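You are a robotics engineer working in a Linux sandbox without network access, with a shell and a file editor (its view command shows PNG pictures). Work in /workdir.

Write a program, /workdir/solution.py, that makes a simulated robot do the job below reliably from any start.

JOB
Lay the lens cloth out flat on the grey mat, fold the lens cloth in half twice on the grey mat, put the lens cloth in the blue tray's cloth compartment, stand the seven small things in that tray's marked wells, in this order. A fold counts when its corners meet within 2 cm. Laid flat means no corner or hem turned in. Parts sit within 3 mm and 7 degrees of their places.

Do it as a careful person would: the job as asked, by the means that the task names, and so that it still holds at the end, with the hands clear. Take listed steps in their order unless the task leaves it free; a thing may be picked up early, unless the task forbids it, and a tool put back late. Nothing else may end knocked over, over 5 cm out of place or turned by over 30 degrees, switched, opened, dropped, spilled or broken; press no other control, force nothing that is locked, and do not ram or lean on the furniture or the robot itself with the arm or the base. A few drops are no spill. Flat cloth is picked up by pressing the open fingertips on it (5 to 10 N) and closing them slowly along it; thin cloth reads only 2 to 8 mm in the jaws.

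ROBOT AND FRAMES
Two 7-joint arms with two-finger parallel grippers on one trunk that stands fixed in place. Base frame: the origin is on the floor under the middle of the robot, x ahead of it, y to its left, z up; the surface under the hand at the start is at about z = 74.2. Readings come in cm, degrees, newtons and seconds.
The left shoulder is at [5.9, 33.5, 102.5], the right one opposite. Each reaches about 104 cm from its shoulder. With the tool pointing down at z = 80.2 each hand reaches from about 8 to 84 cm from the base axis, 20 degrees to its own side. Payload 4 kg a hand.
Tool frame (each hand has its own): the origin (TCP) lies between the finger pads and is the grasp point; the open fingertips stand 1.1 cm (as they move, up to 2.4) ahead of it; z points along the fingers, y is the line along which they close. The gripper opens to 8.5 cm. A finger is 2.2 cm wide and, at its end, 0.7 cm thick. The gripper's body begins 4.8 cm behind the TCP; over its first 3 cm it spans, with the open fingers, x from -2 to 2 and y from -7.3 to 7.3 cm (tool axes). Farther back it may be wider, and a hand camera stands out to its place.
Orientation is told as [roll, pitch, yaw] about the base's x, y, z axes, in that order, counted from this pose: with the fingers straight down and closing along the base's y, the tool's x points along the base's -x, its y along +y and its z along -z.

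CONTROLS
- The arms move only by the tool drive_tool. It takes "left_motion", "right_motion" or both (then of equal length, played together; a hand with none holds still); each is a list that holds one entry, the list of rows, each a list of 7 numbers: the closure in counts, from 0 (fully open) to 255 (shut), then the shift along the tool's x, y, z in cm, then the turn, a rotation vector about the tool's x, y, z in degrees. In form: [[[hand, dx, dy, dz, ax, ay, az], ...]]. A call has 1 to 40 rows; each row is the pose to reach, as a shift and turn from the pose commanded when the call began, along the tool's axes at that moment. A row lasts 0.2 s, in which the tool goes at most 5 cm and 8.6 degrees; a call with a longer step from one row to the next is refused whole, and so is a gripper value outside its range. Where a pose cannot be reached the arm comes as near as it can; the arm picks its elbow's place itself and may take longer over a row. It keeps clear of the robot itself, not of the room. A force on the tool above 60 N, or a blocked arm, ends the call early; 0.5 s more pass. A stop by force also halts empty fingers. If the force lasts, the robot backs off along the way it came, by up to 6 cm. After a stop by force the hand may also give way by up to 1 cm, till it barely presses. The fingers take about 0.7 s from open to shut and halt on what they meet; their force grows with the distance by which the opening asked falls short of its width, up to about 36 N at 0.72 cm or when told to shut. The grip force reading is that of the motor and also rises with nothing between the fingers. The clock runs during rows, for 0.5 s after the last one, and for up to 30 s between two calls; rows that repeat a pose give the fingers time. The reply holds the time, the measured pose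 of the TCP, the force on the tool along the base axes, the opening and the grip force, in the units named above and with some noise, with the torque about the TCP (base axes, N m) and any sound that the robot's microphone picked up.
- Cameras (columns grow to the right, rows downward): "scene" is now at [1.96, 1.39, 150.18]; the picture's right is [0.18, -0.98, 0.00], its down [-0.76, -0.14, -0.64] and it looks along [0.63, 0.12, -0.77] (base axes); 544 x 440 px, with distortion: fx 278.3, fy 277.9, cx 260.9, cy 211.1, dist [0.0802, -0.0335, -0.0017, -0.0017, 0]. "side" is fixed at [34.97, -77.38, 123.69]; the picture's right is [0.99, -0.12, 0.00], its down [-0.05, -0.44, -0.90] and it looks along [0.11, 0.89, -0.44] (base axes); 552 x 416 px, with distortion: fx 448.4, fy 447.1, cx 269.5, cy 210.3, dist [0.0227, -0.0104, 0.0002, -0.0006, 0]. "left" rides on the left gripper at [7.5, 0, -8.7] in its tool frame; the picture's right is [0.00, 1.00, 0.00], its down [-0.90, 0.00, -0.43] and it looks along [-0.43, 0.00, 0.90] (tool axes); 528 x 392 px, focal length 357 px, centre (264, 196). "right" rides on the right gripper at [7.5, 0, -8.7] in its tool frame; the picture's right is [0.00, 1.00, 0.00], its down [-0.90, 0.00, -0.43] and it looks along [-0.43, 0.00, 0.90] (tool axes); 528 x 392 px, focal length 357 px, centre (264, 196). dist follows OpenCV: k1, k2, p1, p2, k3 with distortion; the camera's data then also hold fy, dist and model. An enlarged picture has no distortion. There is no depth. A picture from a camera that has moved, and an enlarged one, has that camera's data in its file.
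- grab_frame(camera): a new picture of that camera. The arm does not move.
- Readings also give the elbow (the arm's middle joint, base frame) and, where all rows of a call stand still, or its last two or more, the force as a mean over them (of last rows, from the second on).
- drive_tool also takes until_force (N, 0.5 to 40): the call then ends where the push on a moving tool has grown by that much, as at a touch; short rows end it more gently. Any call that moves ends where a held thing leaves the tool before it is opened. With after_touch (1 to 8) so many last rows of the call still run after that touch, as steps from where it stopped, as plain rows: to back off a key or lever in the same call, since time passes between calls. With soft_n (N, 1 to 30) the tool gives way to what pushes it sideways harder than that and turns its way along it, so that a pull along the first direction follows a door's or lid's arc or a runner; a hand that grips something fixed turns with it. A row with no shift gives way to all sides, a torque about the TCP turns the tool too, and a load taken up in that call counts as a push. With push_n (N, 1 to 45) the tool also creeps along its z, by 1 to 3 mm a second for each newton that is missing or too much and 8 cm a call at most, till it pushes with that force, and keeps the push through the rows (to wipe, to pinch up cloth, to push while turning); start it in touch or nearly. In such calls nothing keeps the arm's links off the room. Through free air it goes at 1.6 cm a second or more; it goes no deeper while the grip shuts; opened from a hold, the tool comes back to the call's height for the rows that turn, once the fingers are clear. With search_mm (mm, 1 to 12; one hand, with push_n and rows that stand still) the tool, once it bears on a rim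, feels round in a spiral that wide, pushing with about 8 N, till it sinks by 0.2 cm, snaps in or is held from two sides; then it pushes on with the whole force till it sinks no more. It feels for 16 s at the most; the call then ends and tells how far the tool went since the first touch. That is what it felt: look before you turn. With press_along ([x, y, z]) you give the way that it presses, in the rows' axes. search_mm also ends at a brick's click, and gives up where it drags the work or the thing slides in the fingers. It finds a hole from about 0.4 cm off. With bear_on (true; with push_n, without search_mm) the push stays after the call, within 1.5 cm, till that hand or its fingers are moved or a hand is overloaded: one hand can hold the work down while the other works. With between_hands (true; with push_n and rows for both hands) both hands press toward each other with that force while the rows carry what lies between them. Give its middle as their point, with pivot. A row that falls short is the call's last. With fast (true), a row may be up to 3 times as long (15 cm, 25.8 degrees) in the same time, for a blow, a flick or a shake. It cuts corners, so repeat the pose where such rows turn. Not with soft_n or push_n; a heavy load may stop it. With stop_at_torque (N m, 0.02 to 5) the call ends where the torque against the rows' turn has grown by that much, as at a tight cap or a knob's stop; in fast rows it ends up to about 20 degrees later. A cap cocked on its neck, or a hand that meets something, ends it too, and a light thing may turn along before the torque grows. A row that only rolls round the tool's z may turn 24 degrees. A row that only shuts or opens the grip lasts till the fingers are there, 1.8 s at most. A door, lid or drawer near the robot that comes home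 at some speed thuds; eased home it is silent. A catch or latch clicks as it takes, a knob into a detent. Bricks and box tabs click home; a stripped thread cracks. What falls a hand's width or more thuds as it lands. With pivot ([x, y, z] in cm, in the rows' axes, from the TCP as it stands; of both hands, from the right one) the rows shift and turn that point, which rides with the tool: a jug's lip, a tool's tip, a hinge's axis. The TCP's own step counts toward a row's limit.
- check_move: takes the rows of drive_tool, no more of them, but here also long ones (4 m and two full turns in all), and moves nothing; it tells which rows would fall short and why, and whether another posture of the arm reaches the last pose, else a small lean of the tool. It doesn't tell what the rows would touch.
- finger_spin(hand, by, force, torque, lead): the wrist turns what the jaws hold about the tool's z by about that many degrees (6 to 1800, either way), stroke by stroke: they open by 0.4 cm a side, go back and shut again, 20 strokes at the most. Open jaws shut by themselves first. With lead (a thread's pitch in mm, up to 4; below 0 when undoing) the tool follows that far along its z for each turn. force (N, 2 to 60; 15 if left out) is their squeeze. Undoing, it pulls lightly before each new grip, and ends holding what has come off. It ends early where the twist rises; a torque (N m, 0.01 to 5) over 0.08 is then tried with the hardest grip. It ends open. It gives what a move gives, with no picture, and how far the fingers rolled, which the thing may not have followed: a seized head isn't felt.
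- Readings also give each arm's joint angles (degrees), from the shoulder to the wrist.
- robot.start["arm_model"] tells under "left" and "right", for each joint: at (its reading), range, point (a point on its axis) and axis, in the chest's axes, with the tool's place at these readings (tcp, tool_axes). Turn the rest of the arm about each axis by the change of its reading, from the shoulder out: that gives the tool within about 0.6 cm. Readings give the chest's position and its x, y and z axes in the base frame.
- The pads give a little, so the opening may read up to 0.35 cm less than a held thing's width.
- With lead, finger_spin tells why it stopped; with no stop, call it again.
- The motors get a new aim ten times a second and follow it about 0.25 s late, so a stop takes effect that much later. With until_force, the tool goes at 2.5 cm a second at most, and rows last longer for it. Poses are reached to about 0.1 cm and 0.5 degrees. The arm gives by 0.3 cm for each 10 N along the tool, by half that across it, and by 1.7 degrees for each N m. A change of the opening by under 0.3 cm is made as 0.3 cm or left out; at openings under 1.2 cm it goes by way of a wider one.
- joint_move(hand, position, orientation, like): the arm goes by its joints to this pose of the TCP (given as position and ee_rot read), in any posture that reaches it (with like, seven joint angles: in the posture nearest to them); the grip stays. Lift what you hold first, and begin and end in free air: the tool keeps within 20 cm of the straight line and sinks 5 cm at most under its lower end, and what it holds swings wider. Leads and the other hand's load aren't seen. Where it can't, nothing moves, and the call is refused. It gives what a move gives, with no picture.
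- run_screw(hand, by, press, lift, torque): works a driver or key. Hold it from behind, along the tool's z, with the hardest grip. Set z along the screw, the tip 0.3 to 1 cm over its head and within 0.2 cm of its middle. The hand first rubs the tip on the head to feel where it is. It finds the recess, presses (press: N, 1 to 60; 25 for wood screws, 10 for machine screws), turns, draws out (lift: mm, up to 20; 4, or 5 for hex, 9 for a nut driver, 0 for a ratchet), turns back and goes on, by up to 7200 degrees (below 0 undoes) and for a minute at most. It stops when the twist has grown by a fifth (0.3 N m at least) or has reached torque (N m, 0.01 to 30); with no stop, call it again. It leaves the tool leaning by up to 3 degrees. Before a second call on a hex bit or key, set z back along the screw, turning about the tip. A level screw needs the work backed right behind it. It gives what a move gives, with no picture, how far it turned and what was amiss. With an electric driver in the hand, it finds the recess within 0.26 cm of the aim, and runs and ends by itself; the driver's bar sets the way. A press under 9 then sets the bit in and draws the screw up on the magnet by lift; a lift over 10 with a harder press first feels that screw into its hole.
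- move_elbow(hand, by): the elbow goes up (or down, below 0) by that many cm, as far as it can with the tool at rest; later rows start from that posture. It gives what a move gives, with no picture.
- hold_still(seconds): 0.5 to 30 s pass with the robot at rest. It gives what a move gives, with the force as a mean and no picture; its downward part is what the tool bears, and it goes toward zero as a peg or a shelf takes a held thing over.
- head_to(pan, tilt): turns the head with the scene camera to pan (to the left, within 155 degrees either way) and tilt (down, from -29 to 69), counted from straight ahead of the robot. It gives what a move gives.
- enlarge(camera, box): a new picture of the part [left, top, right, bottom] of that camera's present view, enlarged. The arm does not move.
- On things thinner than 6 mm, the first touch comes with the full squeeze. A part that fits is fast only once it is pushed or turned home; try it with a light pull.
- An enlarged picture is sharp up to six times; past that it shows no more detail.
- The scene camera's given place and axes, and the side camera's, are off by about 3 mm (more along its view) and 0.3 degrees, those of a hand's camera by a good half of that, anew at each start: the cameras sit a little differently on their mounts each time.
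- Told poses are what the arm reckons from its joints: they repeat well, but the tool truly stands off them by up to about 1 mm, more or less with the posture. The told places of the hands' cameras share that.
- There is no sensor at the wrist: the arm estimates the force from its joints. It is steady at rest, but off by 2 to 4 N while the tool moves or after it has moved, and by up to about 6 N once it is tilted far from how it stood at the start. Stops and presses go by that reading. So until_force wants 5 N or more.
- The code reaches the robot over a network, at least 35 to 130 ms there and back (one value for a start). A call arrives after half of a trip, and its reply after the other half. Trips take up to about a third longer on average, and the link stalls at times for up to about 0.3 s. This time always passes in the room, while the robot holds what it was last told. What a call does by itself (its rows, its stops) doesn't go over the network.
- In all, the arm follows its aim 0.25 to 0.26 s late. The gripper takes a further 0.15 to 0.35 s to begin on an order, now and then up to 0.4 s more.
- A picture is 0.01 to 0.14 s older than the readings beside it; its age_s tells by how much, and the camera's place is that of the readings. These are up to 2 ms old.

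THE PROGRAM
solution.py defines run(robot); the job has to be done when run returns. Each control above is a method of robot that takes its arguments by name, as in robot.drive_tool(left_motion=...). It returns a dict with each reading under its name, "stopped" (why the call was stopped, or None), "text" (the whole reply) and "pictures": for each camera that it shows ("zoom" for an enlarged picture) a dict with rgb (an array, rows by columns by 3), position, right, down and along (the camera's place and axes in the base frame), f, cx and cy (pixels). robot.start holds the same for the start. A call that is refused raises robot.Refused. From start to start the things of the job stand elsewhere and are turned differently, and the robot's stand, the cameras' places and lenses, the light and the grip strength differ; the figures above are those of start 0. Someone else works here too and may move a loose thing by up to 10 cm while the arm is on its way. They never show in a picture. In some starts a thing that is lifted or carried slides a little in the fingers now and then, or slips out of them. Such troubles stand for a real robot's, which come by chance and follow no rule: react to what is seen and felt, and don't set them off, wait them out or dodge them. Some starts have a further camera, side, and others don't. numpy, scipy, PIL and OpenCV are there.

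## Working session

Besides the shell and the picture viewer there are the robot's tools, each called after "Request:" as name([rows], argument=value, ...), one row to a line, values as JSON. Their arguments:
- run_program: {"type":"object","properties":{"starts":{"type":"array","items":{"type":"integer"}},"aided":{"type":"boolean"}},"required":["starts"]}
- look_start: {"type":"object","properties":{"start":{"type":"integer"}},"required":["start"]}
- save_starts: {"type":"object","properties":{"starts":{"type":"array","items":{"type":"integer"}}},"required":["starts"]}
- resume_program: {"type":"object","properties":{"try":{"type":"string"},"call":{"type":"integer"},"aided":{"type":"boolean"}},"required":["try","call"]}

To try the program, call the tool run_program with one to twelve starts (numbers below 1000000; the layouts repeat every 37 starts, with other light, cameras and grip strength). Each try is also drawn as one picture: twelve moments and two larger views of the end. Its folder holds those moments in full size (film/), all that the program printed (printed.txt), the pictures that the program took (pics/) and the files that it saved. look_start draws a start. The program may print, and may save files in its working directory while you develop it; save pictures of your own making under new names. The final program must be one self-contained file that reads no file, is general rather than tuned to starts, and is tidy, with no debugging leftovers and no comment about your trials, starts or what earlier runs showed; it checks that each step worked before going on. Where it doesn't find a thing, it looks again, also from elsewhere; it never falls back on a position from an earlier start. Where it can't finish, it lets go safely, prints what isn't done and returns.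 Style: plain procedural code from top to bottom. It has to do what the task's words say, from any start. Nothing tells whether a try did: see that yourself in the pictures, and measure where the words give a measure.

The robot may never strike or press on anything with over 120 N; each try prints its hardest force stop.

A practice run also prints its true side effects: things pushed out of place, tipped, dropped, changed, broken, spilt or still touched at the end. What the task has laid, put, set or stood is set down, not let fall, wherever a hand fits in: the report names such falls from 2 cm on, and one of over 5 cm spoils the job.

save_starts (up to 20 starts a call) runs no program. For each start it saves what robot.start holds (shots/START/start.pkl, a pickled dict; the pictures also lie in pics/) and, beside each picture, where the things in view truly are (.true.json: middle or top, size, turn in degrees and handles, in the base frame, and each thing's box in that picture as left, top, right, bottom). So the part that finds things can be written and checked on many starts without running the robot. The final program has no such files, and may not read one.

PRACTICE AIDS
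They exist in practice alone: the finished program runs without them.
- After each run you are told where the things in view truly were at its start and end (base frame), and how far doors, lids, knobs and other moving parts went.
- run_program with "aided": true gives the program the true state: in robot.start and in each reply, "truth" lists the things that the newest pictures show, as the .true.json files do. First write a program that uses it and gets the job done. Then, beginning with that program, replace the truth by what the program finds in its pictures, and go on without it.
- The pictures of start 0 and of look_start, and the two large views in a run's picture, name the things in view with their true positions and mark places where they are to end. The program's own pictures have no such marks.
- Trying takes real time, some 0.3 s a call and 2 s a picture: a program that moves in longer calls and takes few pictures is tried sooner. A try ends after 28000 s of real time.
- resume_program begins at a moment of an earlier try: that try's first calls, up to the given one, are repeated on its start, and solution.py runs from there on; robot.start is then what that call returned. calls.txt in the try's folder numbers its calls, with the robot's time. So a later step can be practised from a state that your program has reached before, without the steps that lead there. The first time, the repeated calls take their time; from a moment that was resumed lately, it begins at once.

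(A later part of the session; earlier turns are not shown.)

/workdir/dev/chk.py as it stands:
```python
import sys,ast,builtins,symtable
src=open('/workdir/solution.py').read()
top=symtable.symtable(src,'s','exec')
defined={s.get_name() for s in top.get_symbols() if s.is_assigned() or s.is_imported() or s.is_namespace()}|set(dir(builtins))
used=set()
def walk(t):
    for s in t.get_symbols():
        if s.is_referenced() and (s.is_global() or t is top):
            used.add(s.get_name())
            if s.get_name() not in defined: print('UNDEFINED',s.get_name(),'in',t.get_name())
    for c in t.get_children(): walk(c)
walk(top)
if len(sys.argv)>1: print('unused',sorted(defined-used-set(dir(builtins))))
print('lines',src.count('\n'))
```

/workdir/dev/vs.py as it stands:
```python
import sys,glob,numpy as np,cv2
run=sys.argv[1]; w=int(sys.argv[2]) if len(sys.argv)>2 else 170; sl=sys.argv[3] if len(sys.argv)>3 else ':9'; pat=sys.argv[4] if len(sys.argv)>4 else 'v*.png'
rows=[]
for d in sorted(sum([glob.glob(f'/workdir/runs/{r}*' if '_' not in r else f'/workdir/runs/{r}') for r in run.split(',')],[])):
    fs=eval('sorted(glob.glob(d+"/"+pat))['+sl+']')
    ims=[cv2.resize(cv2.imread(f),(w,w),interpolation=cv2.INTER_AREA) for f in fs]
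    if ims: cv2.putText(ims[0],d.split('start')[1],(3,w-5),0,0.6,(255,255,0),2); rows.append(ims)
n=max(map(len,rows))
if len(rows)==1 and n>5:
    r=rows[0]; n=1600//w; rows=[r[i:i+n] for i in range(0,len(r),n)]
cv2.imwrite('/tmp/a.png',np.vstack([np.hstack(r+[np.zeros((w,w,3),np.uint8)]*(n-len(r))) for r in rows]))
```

Request:
run_program(starts=[0,3,6,13,16,20,22,28,7,26], aided=true)

```text
start 0: the program ran to its end; ended at 220 s after 92 calls; force stops 0; side effects: none; picture: runs/027_start0/film.png
truly, at the start (base frame, cm): lens cloth middle [63.8, 38.0, 76.0], its own corners [[57.3, 46.6, 74.1], [63.3, 41.2, 74.1], [70.9, 26.2, 74.2], [58.8, 32.6, 74.1]], 21% lying open; grey mat top [51.5, 9.5, 74.2], turned -90.0 degrees; blue tray's cloth compartment top [44.8, -22.5, 74.4], turned -90.0 degrees; air blower middle [45.8, 51.6, 79.2], turned 19.0 degrees; lens fluid bottle middle [48.0, 37.0, 78.6], turned 124.0 degrees; swab tube middle [37.9, 32.6, 78.5], turned -2.0 degrees; pen torch middle [35.8, 38.6, 78.1], turned -118.0 degrees; lens brush middle [45.4, 31.4, 78.4], turned -97.0 degrees; cover glass box middle [40.7, 44.9, 76.5], turned 140.0 degrees; cover glass box middle [37.7, 51.7, 76.5], turned 155.0 degrees; lens care tray middle [50.0, -22.5, 75.7], turned -90.0 degrees
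truly, at the end (base frame, cm): lens cloth middle [44.0, 11.3, 74.5], its own corners [[30.2, 20.0, 74.7], [31.2, -3.0, 74.1], [59.0, -2.3, 74.3], [53.5, 21.6, 76.6]], 80% lying open; grey mat top [51.5, 9.5, 74.2], turned -90.0 degrees; blue tray's cloth compartment top [44.8, -22.5, 74.4], turned -90.0 degrees; air blower middle [45.8, 51.6, 79.2], turned 19.0 degrees; lens fluid bottle middle [48.0, 37.0, 78.6], turned 124.0 degrees; swab tube middle [37.9, 32.6, 78.5], turned -2.0 degrees; pen torch middle [35.8, 38.6, 78.1], turned -118.0 degrees; lens brush middle [45.4, 31.4, 78.4], turned -97.0 degrees; cover glass box middle [40.7, 44.9, 76.5], turned 140.0 degrees; cover glass box middle [37.7, 51.7, 76.5], turned 155.0 degrees; lens care tray middle [50.0, -22.5, 75.7], turned -90.0 degrees

start 3: the program ran to its end; ended at 227 s after 100 calls; force stops 0; side effects: none; picture: runs/027_start3/film.png
truly, at the start (base frame, cm): lens cloth middle [67.0, 28.2, 75.9], its own corners [[61.4, 36.9, 74.1], [68.5, 30.5, 74.1], [72.9, 15.4, 74.1], [63.7, 25.0, 76.2]], 20% lying open; grey mat top [51.5, -5.5, 74.2], turned -90.0 degrees; blue tray's cloth compartment top [44.8, -37.5, 74.4], turned -90.0 degrees; air blower middle [49.9, 32.1, 79.2], turned -85.0 degrees; lens fluid bottle middle [42.6, 27.9, 78.6], turned -23.0 degrees; swab tube middle [37.2, 18.6, 78.5], turned -102.0 degrees; pen torch middle [35.2, 23.0, 78.1], turned -118.0 degrees; lens brush middle [44.2, 23.0, 78.4], turned -74.0 degrees; cover glass box middle [48.1, 17.1, 76.5], turned -14.0 degrees; cover glass box middle [37.0, 38.6, 76.5], turned 97.0 degrees
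truly, at the end (base frame, cm): lens cloth middle [44.6, -5.4, 74.4], its own corners [[51.3, -20.3, 74.3], [51.6, -20.1, 74.3], [51.1, 9.5, 75.6], [50.9, 9.1, 75.1]], 51% lying open; grey mat top [51.5, -5.5, 74.2], turned -90.0 degrees; blue tray's cloth compartment top [44.8, -37.5, 74.4], turned -90.0 degrees; air blower middle [49.9, 32.1, 79.2], turned -85.0 degrees; lens fluid bottle middle [42.6, 27.9, 78.6], turned -23.0 degrees; swab tube middle [37.2, 18.6, 78.5], turned -102.0 degrees; pen torch middle [35.2, 23.0, 78.1], turned -118.0 degrees; lens brush middle [44.2, 23.0, 78.4], turned -74.0 degrees; cover glass box middle [48.1, 17.1, 76.5], turned -14.0 degrees; cover glass box middle [37.0, 38.6, 76.5], turned 97.0 degrees; lens care tray middle [50.0, -37.5, 75.7], turned -90.0 degrees

start 6: the program ran to its end; ended at 214 s after 92 calls; force stops 0; side effects: none; picture: runs/027_start6/film.png
truly, at the start (base frame, cm): lens cloth middle [71.9, 15.4, 75.6], its own corners [[66.6, 22.5, 74.1], [73.5, 17.1, 74.1], [80.7, 5.2, 74.1], [70.6, 16.3, 76.9]], 20% lying open; grey mat top [61.5, -15.5, 74.2], turned -90.0 degrees; blue tray's cloth compartment top [54.8, -47.5, 74.4], turned -90.0 degrees; air blower middle [48.5, 37.4, 79.2], turned -154.0 degrees; lens fluid bottle middle [53.5, 20.0, 78.6], turned 158.0 degrees; swab tube middle [53.9, 11.9, 78.5], turned 113.0 degrees; pen torch middle [44.6, 8.8, 78.1], turned -119.0 degrees; lens brush middle [58.0, 10.6, 78.4], turned -112.0 degrees; cover glass box middle [46.9, 17.4, 76.5], turned 51.0 degrees; cover glass box middle [59.4, 29.1, 76.5], turned -157.0 degrees; lens care tray middle [60.0, -47.5, 75.7], turned -90.0 degrees
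truly, at the end (base frame, cm): lens cloth middle [69.1, -15.9, 74.5], its own corners [[54.8, -31.3, 74.3], [55.5, -2.0, 74.3], [82.2, -1.4, 74.1], [83.0, -28.6, 75.0]], 89% lying open; grey mat top [61.5, -15.5, 74.2], turned -90.0 degrees; blue tray's cloth compartment top [54.8, -47.5, 74.4], turned -90.0 degrees; air blower middle [48.5, 37.4, 79.2], turned -154.0 degrees; lens fluid bottle middle [53.5, 20.0, 78.6], turned 158.0 degrees; swab tube middle [53.9, 11.9, 78.5], turned 113.0 degrees; pen torch middle [44.6, 8.8, 78.1], turned -119.0 degrees; lens brush middle [58.0, 10.6, 78.4], turned -112.0 degrees; cover glass box middle [46.9, 17.4, 76.5], turned 51.0 degrees; cover glass box middle [59.4, 29.1, 76.5], turned -157.0 degrees; lens care tray middle [60.0, -47.5, 75.7], turned -90.0 degrees

start 13: the program ran to its end; ended at 211 s after 95 calls; force stops 0; side effects: none; picture: runs/027_start13/film.png
truly, at the start (base frame, cm): lens cloth middle [54.5, 2.5, 75.7], its own corners [[54.9, 10.6, 74.1], [57.7, 1.9, 75.3], [55.9, -11.0, 74.3], [59.7, -3.8, 74.1]], 21% lying open; grey mat top [51.5, -25.5, 74.2], turned -90.0 degrees; blue tray's cloth compartment top [44.8, -57.5, 74.4], turned -90.0 degrees; air blower middle [49.5, 12.9, 79.2], turned 113.0 degrees; lens fluid bottle middle [34.7, 18.4, 78.6], turned 114.0 degrees; swab tube middle [41.1, 7.6, 78.5], turned 12.0 degrees; pen torch middle [41.5, 3.3, 78.1], turned -108.0 degrees; lens brush middle [49.7, -2.0, 78.4], turned -58.0 degrees; cover glass box middle [33.9, -2.2, 76.5], turned -66.0 degrees; cover glass box middle [41.9, 22.0, 76.5], turned 45.0 degrees; lens care tray middle [50.0, -57.5, 75.7], turned -90.0 degrees
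truly, at the end (base frame, cm): lens cloth middle [46.6, -27.9, 74.4], its own corners [[32.5, -42.8, 74.3], [54.9, -40.5, 76.6], [57.0, -13.4, 74.8], [32.5, -13.3, 74.3]], 84% lying open; grey mat top [51.5, -25.5, 74.2], turned -90.0 degrees; blue tray's cloth compartment top [44.8, -57.5, 74.4], turned -90.0 degrees; air blower middle [49.5, 12.9, 79.2], turned 113.0 degrees; lens fluid bottle middle [34.7, 18.4, 78.6], turned 114.0 degrees; swab tube middle [41.1, 7.6, 78.5], turned 12.0 degrees; pen torch middle [41.5, 3.3, 78.1], turned -108.0 degrees; lens brush middle [49.7, -2.0, 78.4], turned -58.0 degrees; cover glass box middle [33.9, -2.2, 76.5], turned -66.0 degrees; cover glass box middle [41.9, 22.0, 76.5], turned 45.0 degrees; lens care tray middle [50.0, -57.5, 75.7], turned -90.0 degrees

start 16: the program ran to its end; ended at 209 s after 93 calls; force stops 0; side effects: none; picture: runs/027_start16/film.png
truly, at the start (base frame, cm): lens cloth middle [51.0, 35.7, 76.0], its own corners [[49.6, 45.0, 74.1], [53.1, 37.7, 74.1], [55.9, 21.9, 74.3], [46.9, 39.2, 76.9]], 20% lying open; grey mat top [41.5, 4.5, 74.2], turned -90.0 degrees; blue tray's cloth compartment top [34.8, -27.5, 74.4], turned -90.0 degrees; air blower middle [48.4, 51.1, 79.2], turned 44.0 degrees; lens fluid bottle middle [29.2, 53.0, 78.6], turned 93.0 degrees; swab tube middle [24.3, 27.1, 78.5], turned -132.0 degrees; pen torch middle [26.0, 33.2, 78.1], turned -105.0 degrees; lens brush middle [35.5, 29.7, 78.4], turned -60.0 degrees; cover glass box middle [30.4, 38.9, 76.5], turned 121.0 degrees; cover glass box middle [39.3, 31.5, 76.5], turned -83.0 degrees; bench bin middle [80.0, 61.0, 78.2], turned -93.0 degrees; lens care tray middle [40.0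, -27.5, 75.7], turned -90.0 degrees
truly, at the end (base frame, cm): lens cloth middle [48.1, 3.8, 74.6], its own corners [[51.6, -14.3, 76.0], [38.8, 0.6, 74.3], [54.6, 22.6, 74.5], [32.9, 6.3, 74.3]], 53% lying open; grey mat top [41.5, 4.5, 74.2], turned -90.0 degrees; blue tray's cloth compartment top [34.8, -27.5, 74.4], turned -90.0 degrees; air blower middle [48.4, 51.1, 79.2], turned 44.0 degrees; lens fluid bottle middle [29.2, 53.0, 78.6], turned 93.0 degrees; swab tube middle [24.3, 27.1, 78.5], turned -132.0 degrees; pen torch middle [26.0, 33.2, 78.1], turned -105.0 degrees; lens brush middle [35.5, 29.7, 78.4], turned -60.0 degrees; cover glass box middle [30.4, 38.9, 76.5], turned 121.0 degrees; cover glass box middle [39.3, 31.5, 76.5], turned -83.0 degrees; lens care tray middle [40.0, -27.5, 75.7], turned -90.0 degrees

start 20: the program ran to its end; ended at 214 s after 92 calls; force stops 0; side effects: none; picture: runs/027_start20/film.png
truly, at the start (base frame, cm): lens cloth middle [68.3, 29.1, 75.4], its own corners [[69.2, 37.8, 74.1], [71.5, 31.1, 74.1], [73.3, 15.0, 74.1], [61.5, 28.8, 74.1]], 26% lying open; grey mat top [56.5, -5.5, 74.2], turned -90.0 degrees; blue tray's cloth compartment top [49.8, -37.5, 74.4], turned -90.0 degrees; air blower middle [55.3, 45.1, 79.2], turned 89.0 degrees; lens fluid bottle middle [50.8, 30.9, 78.6], turned 178.0 degrees; swab tube middle [50.7, 18.3, 78.5], turned -124.0 degrees; pen torch middle [46.5, 24.1, 78.1], turned -87.0 degrees; lens brush middle [37.6, 19.1, 78.4], turned -90.0 degrees; cover glass box middle [51.7, 25.6, 76.5], turned 21.0 degrees; cover glass box middle [43.1, 31.8, 76.5], turned 26.0 degrees; lens care tray middle [55.0, -37.5, 75.7], turned -90.0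 degrees
truly, at the end (base frame, cm): lens cloth middle [64.6, -2.7, 74.7], its own corners [[69.3, -20.2, 75.1], [55.4, -3.4, 74.3], [68.7, 14.3, 76.2], [49.7, -2.6, 74.3]], 50% lying open; grey mat top [56.5, -5.5, 74.2], turned -90.0 degrees; blue tray's cloth compartment top [49.8, -37.5, 74.4], turned -90.0 degrees; air blower middle [55.3, 45.1, 79.2], turned 89.0 degrees; lens fluid bottle middle [50.8, 30.9, 78.6], turned 178.0 degrees; swab tube middle [50.7, 18.3, 78.5], turned -124.0 degrees; pen torch middle [46.5, 24.1, 78.1], turned -87.0 degrees; lens brush middle [37.6, 19.1, 78.4], turned -90.0 degrees; cover glass box middle [51.7, 25.6, 76.5], turned 21.0 degrees; cover glass box middle [43.1, 31.8, 76.5], turned 26.0 degrees; lens care tray middle [55.0, -37.5, 75.7], turned -90.0 degrees

start 22: the program ran to its end; ended at 220 s after 92 calls; force stops 0; side effects: none; picture: runs/027_start22/film.png
truly, at the start (base frame, cm): lens cloth middle [52.3, 25.0, 75.7], its own corners [[49.9, 33.1, 74.1], [54.0, 23.9, 74.1], [60.8, 14.2, 74.1], [47.4, 21.5, 74.1]], 22% lying open; grey mat top [41.5, -10.5, 74.2], turned -90.0 degrees; blue tray's cloth compartment top [34.8, -42.5, 74.4], turned -90.0 degrees; air blower middle [39.9, 25.4, 79.2], turned 159.0 degrees; lens fluid bottle middle [33.0, 18.7, 78.6], turned -142.0 degrees; swab tube middle [23.8, 12.0, 78.5], turned 29.0 degrees; pen torch middle [38.5, 17.8, 78.1], turned -82.0 degrees; lens brush middle [31.7, 11.8, 78.4], turned -71.0 degrees; cover glass box middle [40.0, 13.0, 76.5], turned 172.0 degrees; cover glass box middle [30.7, 32.3, 76.5], turned -91.0 degrees; lens care tray middle [40.0, -42.5, 75.7], turned -90.0 degrees; bench bin middle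 [80.0, 46.0, 78.2], turned -93.0 degrees
truly, at the end (base frame, cm): lens cloth middle [32.7, -10.4, 74.6], its own corners [[44.9, -4.6, 74.3], [45.0, -20.7, 75.0], [23.1, -23.2, 74.4], [22.8, 0.2, 74.3]], 68% lying open; grey mat top [41.5, -10.5, 74.2], turned -90.0 degrees; blue tray's cloth compartment top [34.8, -42.5, 74.4], turned -90.0 degrees; air blower middle [39.9, 25.4, 79.2], turned 159.0 degrees; lens fluid bottle middle [33.0, 18.7, 78.6], turned -142.0 degrees; swab tube middle [23.8, 12.0, 78.5], turned 29.0 degrees; pen torch middle [38.5, 17.8, 78.1], turned -82.0 degrees; lens brush middle [31.7, 11.8, 78.4], turned -71.0 degrees; cover glass box middle [40.0, 13.0, 76.5], turned 172.0 degrees; cover glass box middle [30.7, 32.3, 76.5], turned -91.0 degrees; lens care tray middle [40.0, -42.5, 75.7], turned -90.0 degrees

start 28: the program ran to its end; ended at 244 s after 121 calls; force stops 0; side effects: none; picture: runs/027_start28/film.png
truly, at the start (base frame, cm): lens cloth middle [58.3, 39.1, 75.7], its own corners [[55.3, 45.5, 74.1], [60.1, 39.4, 74.1], [64.7, 27.4, 74.1], [55.2, 37.5, 75.8]], 20% lying open; grey mat top [46.5, 4.5, 74.2], turned -90.0 degrees; blue tray's cloth compartment top [39.8, -27.5, 74.4], turned -90.0 degrees; air blower middle [37.2, 45.8, 79.2], turned 10.0 degrees; lens fluid bottle middle [39.1, 38.1, 78.6], turned 106.0 degrees; swab tube middle [40.8, 55.6, 78.5], turned 175.0 degrees; pen torch middle [28.8, 30.1, 78.1], turned -99.0 degrees; lens brush middle [41.1, 31.4, 78.4], turned -61.0 degrees; cover glass box middle [30.0, 53.2, 76.5], turned -69.0 degrees; cover glass box middle [30.0, 35.5, 76.5], turned -134.0 degrees
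truly, at the end (base frame, cm): lens cloth middle [44.0, 4.0, 74.5], its own corners [[49.3, -11.7, 74.3], [49.9, -10.9, 74.5], [51.5, 18.7, 75.4], [51.3, 18.0, 74.3]], 49% lying open; grey mat top [46.5, 4.5, 74.2], turned -90.0 degrees; blue tray's cloth compartment top [39.8, -27.5, 74.4], turned -90.0 degrees; air blower middle [37.2, 45.8, 79.2], turned 10.0 degrees; lens fluid bottle middle [39.1, 38.1, 78.6], turned 106.0 degrees; swab tube middle [40.8, 55.6, 78.5], turned 175.0 degrees; pen torch middle [28.8, 30.1, 78.1], turned -99.0 degrees; lens brush middle [41.1, 31.4, 78.4], turned -61.0 degrees; cover glass box middle [30.0, 53.2, 76.5], turned -69.0 degrees; cover glass box middle [30.0, 35.5, 76.5], turned -134.0 degrees; lens care tray middle [45.0, -27.5, 75.7], turned -90.0 degrees

start 7: the program ran to its end; ended at 214 s after 92 calls; force stops 0; side effects: none; picture: runs/027_start7/film.png
truly, at the start (base frame, cm): lens cloth middle [65.7, 24.0, 76.2], its own corners [[64.5, 32.8, 74.1], [69.0, 26.8, 74.1], [72.4, 12.1, 74.1], [63.7, 27.9, 78.8]], 21% lying open; grey mat top [56.5, -10.5, 74.2], turned -90.0 degrees; blue tray's cloth compartment top [49.8, -42.5, 74.4], turned -90.0 degrees; air blower middle [53.8, 32.8, 79.2], turned -156.0 degrees; lens fluid bottle middle [54.1, 41.6, 78.6], turned -14.0 degrees; swab tube middle [48.7, 18.0, 78.5], turned 109.0 degrees; pen torch middle [40.8, 12.5, 78.1], turned -115.0 degrees; lens brush middle [45.1, 11.8, 78.4], turned -71.0 degrees; cover glass box middle [54.5, 18.3, 76.5], turned 27.0 degrees; cover glass box middle [40.6, 21.4, 76.5], turned 101.0 degrees; lens care tray middle [55.0, -42.5, 75.7], turned -90.0 degrees
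truly, at the end (base frame, cm): lens cloth middle [64.0, -10.3, 74.7], its own corners [[67.9, -27.3, 74.4], [50.5, -12.1, 74.8], [69.4, 8.0, 74.3], [53.7, -8.5, 75.1]], 46% lying open; grey mat top [56.5, -10.5, 74.2], turned -90.0 degrees; blue tray's cloth compartment top [49.8, -42.5, 74.4], turned -90.0 degrees; air blower middle [53.8, 32.8, 79.2], turned -156.0 degrees; lens fluid bottle middle [54.1, 41.6, 78.6], turned -14.0 degrees; swab tube middle [48.7, 18.0, 78.5], turned 109.0 degrees; pen torch middle [40.8, 12.5, 78.1], turned -115.0 degrees; lens brush middle [45.1, 11.8, 78.4], turned -71.0 degrees; cover glass box middle [54.5, 18.3, 76.5], turned 27.0 degrees; cover glass box middle [40.6, 21.4, 76.5], turned 101.0 degrees; lens care tray middle [55.0, -42.5, 75.7], turned -90.0 degrees

start 26: the program ran to its end; ended at 179 s after 77 calls; force stops 0; side effects: none; picture: runs/027_start26/film.png
truly, at the start (base frame, cm): lens cloth middle [52.1, 20.7, 75.8], its own corners [[52.1, 29.0, 74.1], [54.5, 20.3, 74.3], [52.1, 7.1, 74.3], [57.5, 15.1, 75.1]], 21% lying open; grey mat top [41.5, -5.5, 74.2], turned -90.0 degrees; blue tray's cloth compartment top [34.8, -37.5, 74.4], turned -90.0 degrees; air blower middle [52.7, 44.4, 79.2], turned 11.0 degrees; lens fluid bottle middle [33.1, 45.2, 78.6], turned 137.0 degrees; swab tube middle [25.1, 20.4, 78.5], turned 178.0 degrees; pen torch middle [36.1, 19.9, 78.1], turned -79.0 degrees; lens brush middle [30.1, 16.7, 78.4], turned -70.0 degrees; cover glass box middle [31.1, 29.7, 76.5], turned -44.0 degrees; cover glass box middle [27.3, 45.0, 76.5], turned -110.0 degrees; bench bin middle [80.0, 51.0, 78.2], turned -93.0 degrees
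truly, at the end (base frame, cm): lens cloth middle [55.7, -3.6, 75.0], its own corners [[38.8, -8.2, 74.3], [56.8, -19.4, 74.3], [62.5, 7.2, 74.0], [55.0, 6.0, 74.3]], 46% lying open; grey mat top [41.5, -5.5, 74.2], turned -90.0 degrees; blue tray's cloth compartment top [34.8, -37.5, 74.4], turned -90.0 degrees; air blower middle [52.7, 44.4, 79.2], turned 11.0 degrees; lens fluid bottle middle [33.1, 45.2, 78.6], turned 137.0 degrees; swab tube middle [25.1, 20.4, 78.5], turned 178.0 degrees; pen torch middle [36.1, 19.9, 78.1], turned -79.0 degrees; lens brush middle [30.1, 16.7, 78.4], turned -70.0 degrees; cover glass box middle [31.1, 29.7, 76.5], turned -44.0 degrees; cover glass box middle [27.3, 45.0, 76.5], turned -110.0 degrees; lens care tray middle [40.0, -37.5, 75.7], turned -90.0 degrees
```

```bash
cd /workdir; for d in runs/027*; do echo $d; grep "FLAT\|FOLD\|late\|    #" $d/log.txt | cut -c1-150; done; python3 dev/vs.py 027 130 :12
```

```text
runs/027_start0
#92 t=220 rt=1323 late
runs/027_start13
#95 t=211 rt=1139 late
runs/027_start16
    #82 drive_tool stopped in row 3 (right hand): the held thing left the tool; the commanded pose is now the measured one
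#93 t=209 rt=1233 late
runs/027_start20
#92 t=214 rt=1235 late
runs/027_start22
#92 t=219 rt=1251 late
runs/027_start26
#77 t=179 rt=1221 late
runs/027_start28
#107 t=216 rt=1028 FLAT True
#121 t=244 rt=1228 late
runs/027_start3
    #66 drive_tool stopped in row 5 (right hand): the held thing left the tool; the commanded pose is now the measured one
#86 t=197 rt=1010 FLAT True
#100 t=227 rt=1183 late
runs/027_start6
#92 t=214 rt=1211 late
runs/027_start7
#92 t=214 rt=1202 late
```

View /tmp/a.png

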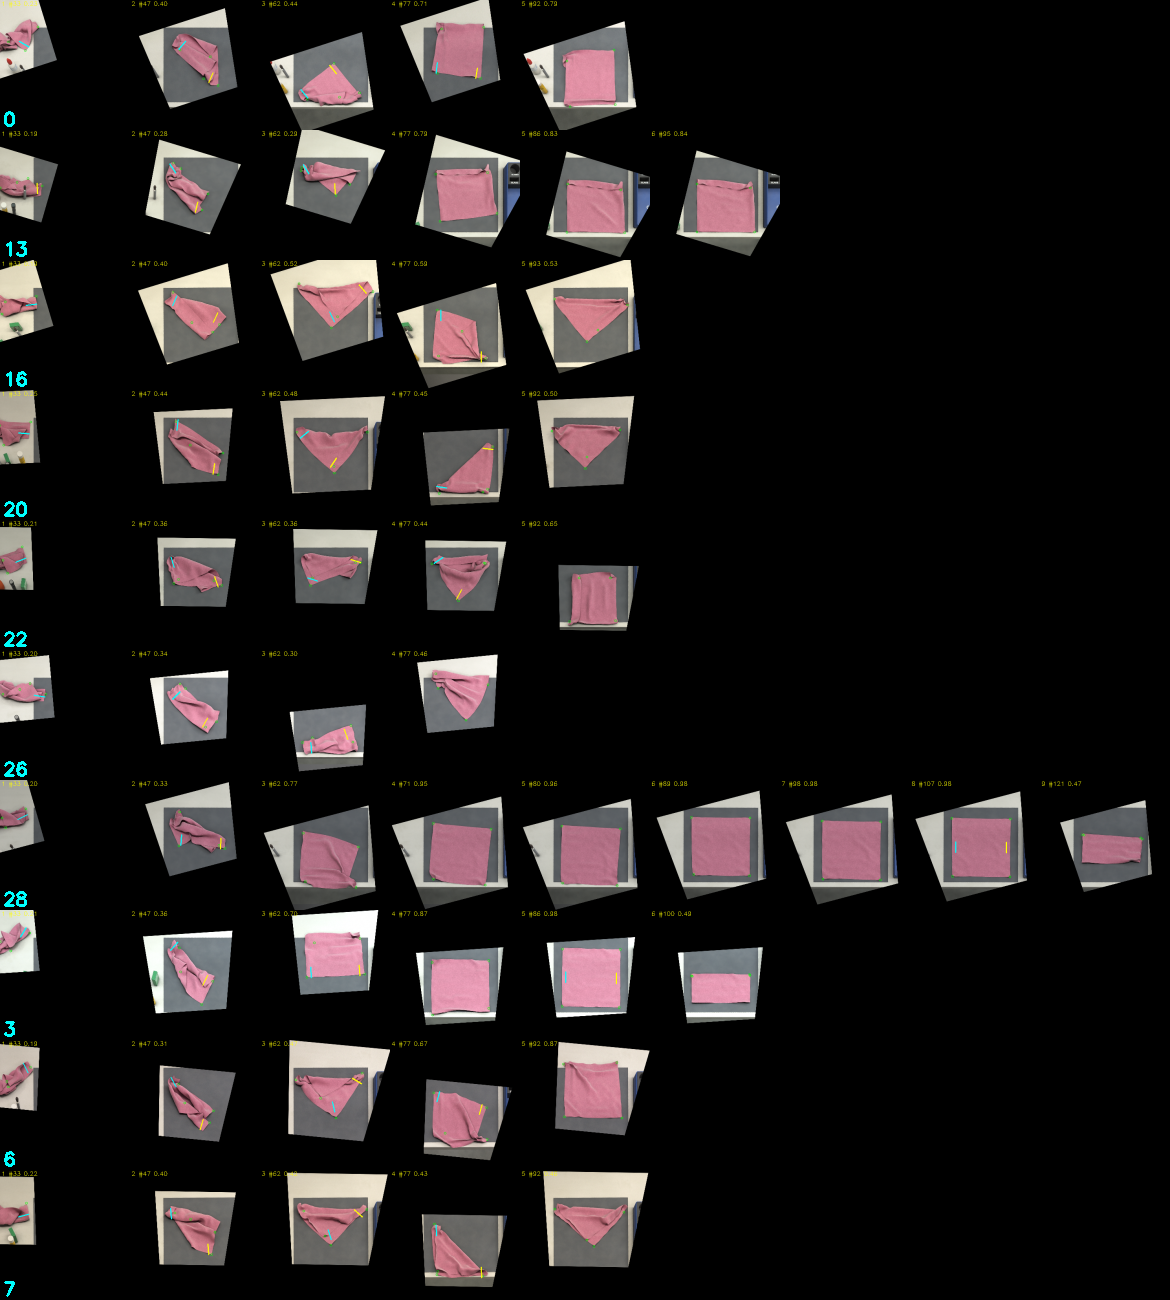

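```bash
cd /workdir; ls; ls dev; wc -l dev/*.py; cat dev/mk.sh
```

```text
dev
pics
runs
shots
solution.py
start0
summ.py
base.py
bench.py
cam.py
chk.py
cloth.py
dbg.py
dcloth.py
e1.py
e10.py
e11.py
e12.py
e13.py
e14.py
e15.py
e16.py
e17.py
e18.py
e19.py
e2.py
e3.py
e4.py
e5.py
e6.py
e7.py
e8.py
e9.py
ecommon.py
fold.py
lib.py
log.sh
mk.sh
replay.py
s1.py
s2.py
s3.py
sheet.py
tobs.py
truths.py
vs.py
  238 dev/base.py
  156 dev/bench.py
   85 dev/cam.py
   14 dev/chk.py
  297 dev/cloth.py
   39 dev/dbg.py
   34 dev/dcloth.py
   21 dev/e1.py
   19 dev/e10.py
   27 dev/e11.py
   27 dev/e12.py
   21 dev/e13.py
   23 dev/e14.py
   15 dev/e15.py
   27 dev/e16.py
   20 dev/e17.py
   19 dev/e18.py
   17 dev/e19.py
   28 dev/e2.py
   49 dev/e3.py
   84 dev/e4.py
   25 dev/e5.py
   41 dev/e6.py
   39 dev/e7.py
   42 dev/e8.py
   32 dev/e9.py
   24 dev/ecommon.py
   45 dev/fold.py
    4 dev/lib.py
   11 dev/replay.py
   21 dev/s1.py
   11 dev/s2.py
    9 dev/s3.py
   20 dev/sheet.py
    8 dev/tobs.py
    9 dev/truths.py
   11 dev/vs.py
 1612 total
cd /workdir; F=""; for f in "$@"; do F="$F dev/$f.py"; done; cat dev/base.py dev/cam.py dev/bench.py $F > solution.py; python3 dev/chk.py
```

```bash
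cd /workdir; cat dev/base.py dev/cam.py
```

```text
import math
import re

import cv2
import numpy as np
from scipy import ndimage, optimize
from scipy.spatial.transform import Rotation as Rot

HANDS = ("left", "right")
CAMERAS = ("left", "right", "scene")
OTHER = {"left": "right", "right": "left"}
SIDE = {"left": 1, "right": -1}
SHOULDER = {"left": np.array([6.0, 33.0, 102.5]), "right": np.array([6.0, -33.0, 102.5])}
UPPER_ARM, FOREARM, WRIST_TO_TCP = 42.08, 31.43, 30.95
ARM_SPAN = (25.0, 71.0)
WRIST_SWING = 160.0
FULL_OPENING = 8.53
TABLE_TOP = 74.0
MAT_TOP = 74.2
MAT_HALF = 19.0
WHITE_OVER_MAT = np.array([2.22, 2.14, 1.99])
CLOTH_SIDE = 30.0
CELL = 0.2
PINCH_OPENING = 5.5
UP = np.array([0.0, 0.0, 1.0])
S = {}


# ---------------------------------------------------------------- geometry

def vec(*parts):
    return np.concatenate([np.ravel(p) for p in parts]).astype(float)


def norm(v):
    return float(np.linalg.norm(v))


def unit(v):
    return np.asarray(v, float) / (norm(v) + 1e-12)


def heading(v):
    return math.degrees(math.atan2(v[1], v[0]))


def toward(degrees):
    return vec(math.cos(math.radians(degrees)), math.sin(math.radians(degrees)))


def left_of(v):
    return vec(-v[1], v[0])


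def wrap(degrees, period=360.0):
    return (degrees + period / 2) % period - period / 2


def tool_axes(yaw, lean=(0.0, 0.0)):
    """Tool axes for a yaw and a lean (a level vector in degrees: where the fingers point)."""
    tilt = Rot.from_rotvec([lean[1], -lean[0], 0.0], degrees=True)
    return (tilt * Rot.from_euler("z", yaw, degrees=True)).as_matrix() @ np.diag([-1.0, 1.0, -1.0])


def angle_between(a, b):
    return math.degrees(math.acos(np.clip((np.trace(a.T @ b) - 1) / 2, -1, 1)))


# ---------------------------------------------------------------- arms

def note(reply):
    S["now"] = reply
    return reply


def pos(hand):
    return vec(S["now"][hand + "_position"])


def axes(hand):
    return Rot.from_euler("xyz", S["now"][hand + "_ee_rot"], degrees=True).as_matrix() @ tool_axes(0)


def width(hand):
    return S["now"][hand + "_grip_width"]


def bearing(hand, p):
    return heading(p[:2] - SHOULDER[hand][:2])


def attitude(hand):
    """Present yaw (unwound as the wrist joint stands) and lean."""
    R = axes(hand)
    lean = unit(R[:2, 2]) * math.degrees(math.acos(np.clip(-R[2, 2], -1, 1)))
    yaw = heading(-(tool_axes(0) @ tool_axes(0, lean).T @ R)[:, 0])
    wrist = S["now"][hand + "_joint angles"][6]
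    expected = bearing(hand, pos(hand)) - 180 + (wrist if hand == "right" else -wrist)
    return expected + wrap(yaw - expected), lean


def wrist_yaw(hand, p, yaw):
    """The same yaw, unwound into the wrist's range at p."""
    middle = bearing(hand, p) - 180
    return middle + wrap(yaw - middle)


def swing(hand, p, yaw):
    """How far the wrist is turned from the middle of its range."""
    return yaw - bearing(hand, p) + 180


def wrist_place(p, lean):
    a = math.radians(norm(lean))
    return p - WRIST_TO_TCP * vec(math.sin(a) * unit(lean), -math.cos(a))


def arm_points(hand, p, lean):
    """Points along the forearm and the hand, with the elbow up."""
    wrist = wrist_place(p, lean_to_reach(hand, p, lean))
    out, span = unit(wrist - SHOULDER[hand]), norm(wrist - SHOULDER[hand])
    along = (UPPER_ARM ** 2 - FOREARM ** 2 + span ** 2) / (2 * span)
    elbow = SHOULDER[hand] + along * out + math.sqrt(max(UPPER_ARM ** 2 - along ** 2, 0)) * unit(UP - out[2] * out)
    return np.r_[np.linspace(elbow, wrist, 8), np.linspace(wrist, 0.75 * p + 0.25 * wrist, 8)]


def arms_apart(plans):
    """The least distance between the two arms' middle lines at their planned places on the bench."""
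    a, b = (arm_points(h, vec(plans[h]["xy"], 76.5), plans[h]["lean"]) for h in HANDS)
    return np.linalg.norm(a[:, None] - b, axis=-1).min()


def overreach(hand, p, lean):
    """By how much the wrist would be too far from the shoulder (above 0) or too near it (below 0)."""
    span = norm(wrist_place(p, lean) - SHOULDER[hand])
    return span - np.clip(span, *ARM_SPAN)


def lean_to_reach(hand, p, lean=(0.0, 0.0)):
    """The lean, with as much more of it to or from the shoulder as the arm needs to get to p."""
    lean = vec(lean)
    sign = np.sign(overreach(hand, p, lean))
    if not sign:
        return lean
    out, least, most = sign * toward(bearing(hand, p)), 0.0, max(80 - norm(lean), 1.0)
    for _ in range(11):
        more = (least + most) / 2
        least, most = (more, most) if sign * overreach(hand, p, lean + more * out) > 0 else (least, more)
    return lean + most * out


def counts(opening):
    return float(np.clip(255 * (1 - opening / FULL_OPENING), 0, 255))


def play(paths, **options):
    """Plays rows given per hand as (position, axes, opening) in the base frame."""
    first, total = 0, len(next(iter(paths.values())))
    while first < total:
        gap = max(max(norm(path[first][0] - pos(h)) / 4.7, angle_between(path[first][1], axes(h)) / 8.2)
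                  for h, path in paths.items())
        lead = min(int(gap), 20)
        motions = {}
        for hand, path in paths.items():
            p0, R0 = pos(hand), axes(hand)
            rows = [vec(counts(g), R0.T @ (p - p0), Rot.from_matrix(R0.T @ R).as_rotvec(degrees=True))
                    for p, R, g in path[first:first + 40 - lead]]
            rows = [vec(rows[0][0], rows[0][1:] * (k + 1) / (lead + 1)) for k in range(lead)] + rows
            motions[hand + "_motion"] = [[row.tolist() for row in rows]]
            S["opening"][hand] = FULL_OPENING * (1 - rows[-1][0] / 255)
        stopped = note(S["robot"].drive_tool(**motions, **options))["stopped"] or ""
        if stopped and "left the tool" not in stopped:
            return stopped
        row = re.search(r"row (\d+)", stopped)
        first += max(int(row.group(1)) - lead, 1) if row else 40 - lead
    return None


def move(routes, step=4.5, turn=7.8, rest=0, **options):
    """Moves hands together through waypoints: dicts with any of p, yaw, lean, opening, step."""
    at = {h: dict(zip(("yaw", "lean"), attitude(h)), p=pos(h), opening=S["opening"][h]) for h in routes}
    paths = {h: [] for h in routes}

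    def between(h, a, b, t):
        p = a["p"] + t * (b["p"] - a["p"])
        lean = lean_to_reach(h, p, a["lean"] + t * (b["lean"] - a["lean"]))
        return p, tool_axes(a["yaw"] + t * (b["yaw"] - a["yaw"]), lean), b["opening"]

    for ways in zip(*routes.values()):
        to = {h: {**at[h], "step": step, **way} for h, way in zip(routes, ways)}
        ts = np.linspace(0, 1, 41)
        effort = np.zeros(40)
        for h in routes:
            to[h]["p"], to[h]["lean"] = vec(to[h]["p"]), vec(to[h]["lean"])
            poses = [between(h, at[h], to[h], t) for t in ts]
            effort = np.maximum(effort, [max(norm(b[0] - a[0]) / to[h]["step"], angle_between(a[1], b[1]) / turn, 1e-6)
                                         for a, b in zip(poses, poses[1:])])
        done = vec(0, np.cumsum(effort))
        for t in np.interp(np.linspace(0, done[-1], math.ceil(done[-1]) + 1)[1:], done, ts):
            for h in routes:
                paths[h].append(between(h, at[h], to[h], t))
        at = to
    return play({h: path + [path[-1]] * rest for h, path in paths.items()}, **options)


def go(hand, *ways, **options):
    return move({hand: ways}, **options)


def begin(robot):
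    S.update(robot=robot, now=robot.start, opening={h: FULL_OPENING for h in HANDS},
             mount={camera: np.zeros(6) for camera in CAMERAS}, white={camera: 200.0 for camera in CAMERAS})


def settle_posture(hand, p, yaw):
    """Goes by the joints to an upright, elbow-up posture."""
    side = 1 if hand == "right" else -1
    b = bearing(hand, p)
    like = [side * b, 20, 0, 85, 0, 75, side * wrap(yaw - b + 180)]
    note(S["robot"].joint_move(hand=hand, position=p.tolist(), orientation=[0, 0, wrap(yaw)], like=like))


def tip_ahead(opening):
    """How far the fingertips stand ahead of the TCP."""
    return 2.4 - 5.7 * (0.9945 - math.sqrt(1 - (opening / 11.4 - 0.1045) ** 2))


def gripper_gap(p, R, opening, balls):
    """The least gap between the gripper at a pose and balls given as rows of x, y, z, radius."""
    if not len(balls):
        return 99.0
    half = opening / 2
    boxes = np.array([[-1.1, 1.1, half + 0.8, -2.0, 2.4], [-1.9, 1.9, min(half + 3.2, 7.3), -4.8, -1.5],
                      [-2.0, 2.0, 7.3, -7.8, -4.8], [-4.5, 4.5, 4.5, -35.0, -7.8], [0.0, 9.2, 2.5, -11.0, -7.0]])
    x, y, z = ((balls[:, :3] - p) @ R).T[:, :, None]
    outside = np.maximum([np.maximum(boxes[:, 0] - x, x - boxes[:, 1]), abs(y) - boxes[:, 2],
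                          np.maximum(boxes[:, 3] - z, z - boxes[:, 4])], 0)
    return float((np.linalg.norm(outside, axis=0) - balls[:, 3:]).min())


# ---------------------------------------------------------------- cameras

def lens(pic):
    K = np.array([[pic["f"], 0, pic["cx"]], [0, pic.get("fy", pic["f"]), pic["cy"]], [0, 0, 1.0]])
    return K, np.asarray(pic.get("dist", np.zeros(5)), float)


def frame_of(pic):
    return np.array([pic["right"], pic["down"], pic["along"]], float)


def project(pic, points):
    """Pixel places (column, row) of points in the base frame."""
    q = (np.asarray(points, float) - pic["position"]) @ frame_of(pic).T
    depth = np.maximum(q[..., 2], 1e-3)
    x, y = q[..., 0] / depth, q[..., 1] / depth
    K, (k1, k2, p1, p2, k3) = lens(pic)
    r2 = np.minimum(x * x + y * y, 2.0)
    radial = 1 + r2 * (k1 + r2 * (k2 + r2 * k3))
    x, y = x * radial + 2 * p1 * x * y + p2 * (r2 + 2 * x * x), y * radial + p1 * (r2 + 2 * y * y) + 2 * p2 * x * y
    return np.stack([K[0, 0] * x + K[0, 2] - 0.5, K[1, 1] * y + K[1, 2] - 0.5], -1)


def rays(pic, pixels):
    pixels = np.asarray(pixels, float)
    flat = cv2.undistortPoints(pixels.reshape(-1, 1, 2) + 0.5, *lens(pic)).reshape(-1, 2)
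    d = np.c_[flat, np.ones(len(flat))] @ frame_of(pic)
    return (d / np.linalg.norm(d, axis=1, keepdims=True)).reshape(pixels.shape[:-1] + (3,))


def on_level(pic, pixels, z):
    """Where the pixels' rays meet the height z."""
    d = rays(pic, pixels)
    return (pic["position"] + d * (z - pic["position"][2]) / np.minimum(d[..., 2:], -1e-3))[..., :2]


def level_grid(centre, half, z, cell):
    """Points of a level square, laid out as seen from above with x up and y to the left."""
    steps = np.arange(half, -half - cell / 2, -cell)
    x, y = np.meshgrid(centre[0] + steps, centre[1] + steps, indexing="ij")
    return np.stack([x, y, np.full_like(x, z)], -1)


def sample(pic, image, points, outside=0):
    uv = project(pic, points).astype(np.float32)
    return cv2.remap(image, uv[..., 0], uv[..., 1], cv2.INTER_LINEAR, borderValue=outside)


def remounted(pic, mount):
    """The picture with its camera shifted (cm) and turned (degrees) along the camera's own axes."""
    frame = frame_of(pic)
    right, down, along = Rot.from_rotvec(mount[3:], degrees=True).as_matrix().T @ frame
    return {**pic, "position": pic["position"] + mount[:3] @ frame, "right": right, "down": down, "along": along}


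def corrected(pic, camera):
    """The picture with its camera's true place and with "tone": its colours as shares of the table's white."""
    return {**remounted(pic, S["mount"][camera]), "tone": (pic["rgb"] / S["white"][camera]).astype(np.float32)}


def photo(camera):
    return corrected(S["robot"].grab_frame(camera=camera)["pictures"][camera], camera)


def zoom(camera, pic, points):
    """An enlarged picture that holds the given points; pic is the camera's present whole view."""
    size = vec(pic["rgb"].shape[1::-1])
    uv = project(pic, np.reshape(points, (-1, 3)))
    half = min(max(np.ptp(uv, axis=0) / size), 1.0) * size / 2
    middle = np.clip((uv.min(0) + uv.max(0)) / 2, half, size - half)
    reply = S["robot"].enlarge(camera=camera, box=vec(middle - half, middle + half).tolist())
    return corrected(reply["pictures"]["zoom"], camera)


def pinkness(pic):
    r, g, b = np.moveaxis(cv2.GaussianBlur(pic["tone"], (0, 0), 0.8), -1, 0)
    return np.minimum((r - g) / 0.34, (b - g) / 0.11) / (r + 0.05)


def largest(mask):
    """The largest connected part of a mask, without its specks."""
    labels, count = ndimage.label(ndimage.binary_opening(mask, np.ones((2, 2))))
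    return labels == 1 + np.argmax(np.bincount(labels.ravel(), minlength=2)[1:])
```

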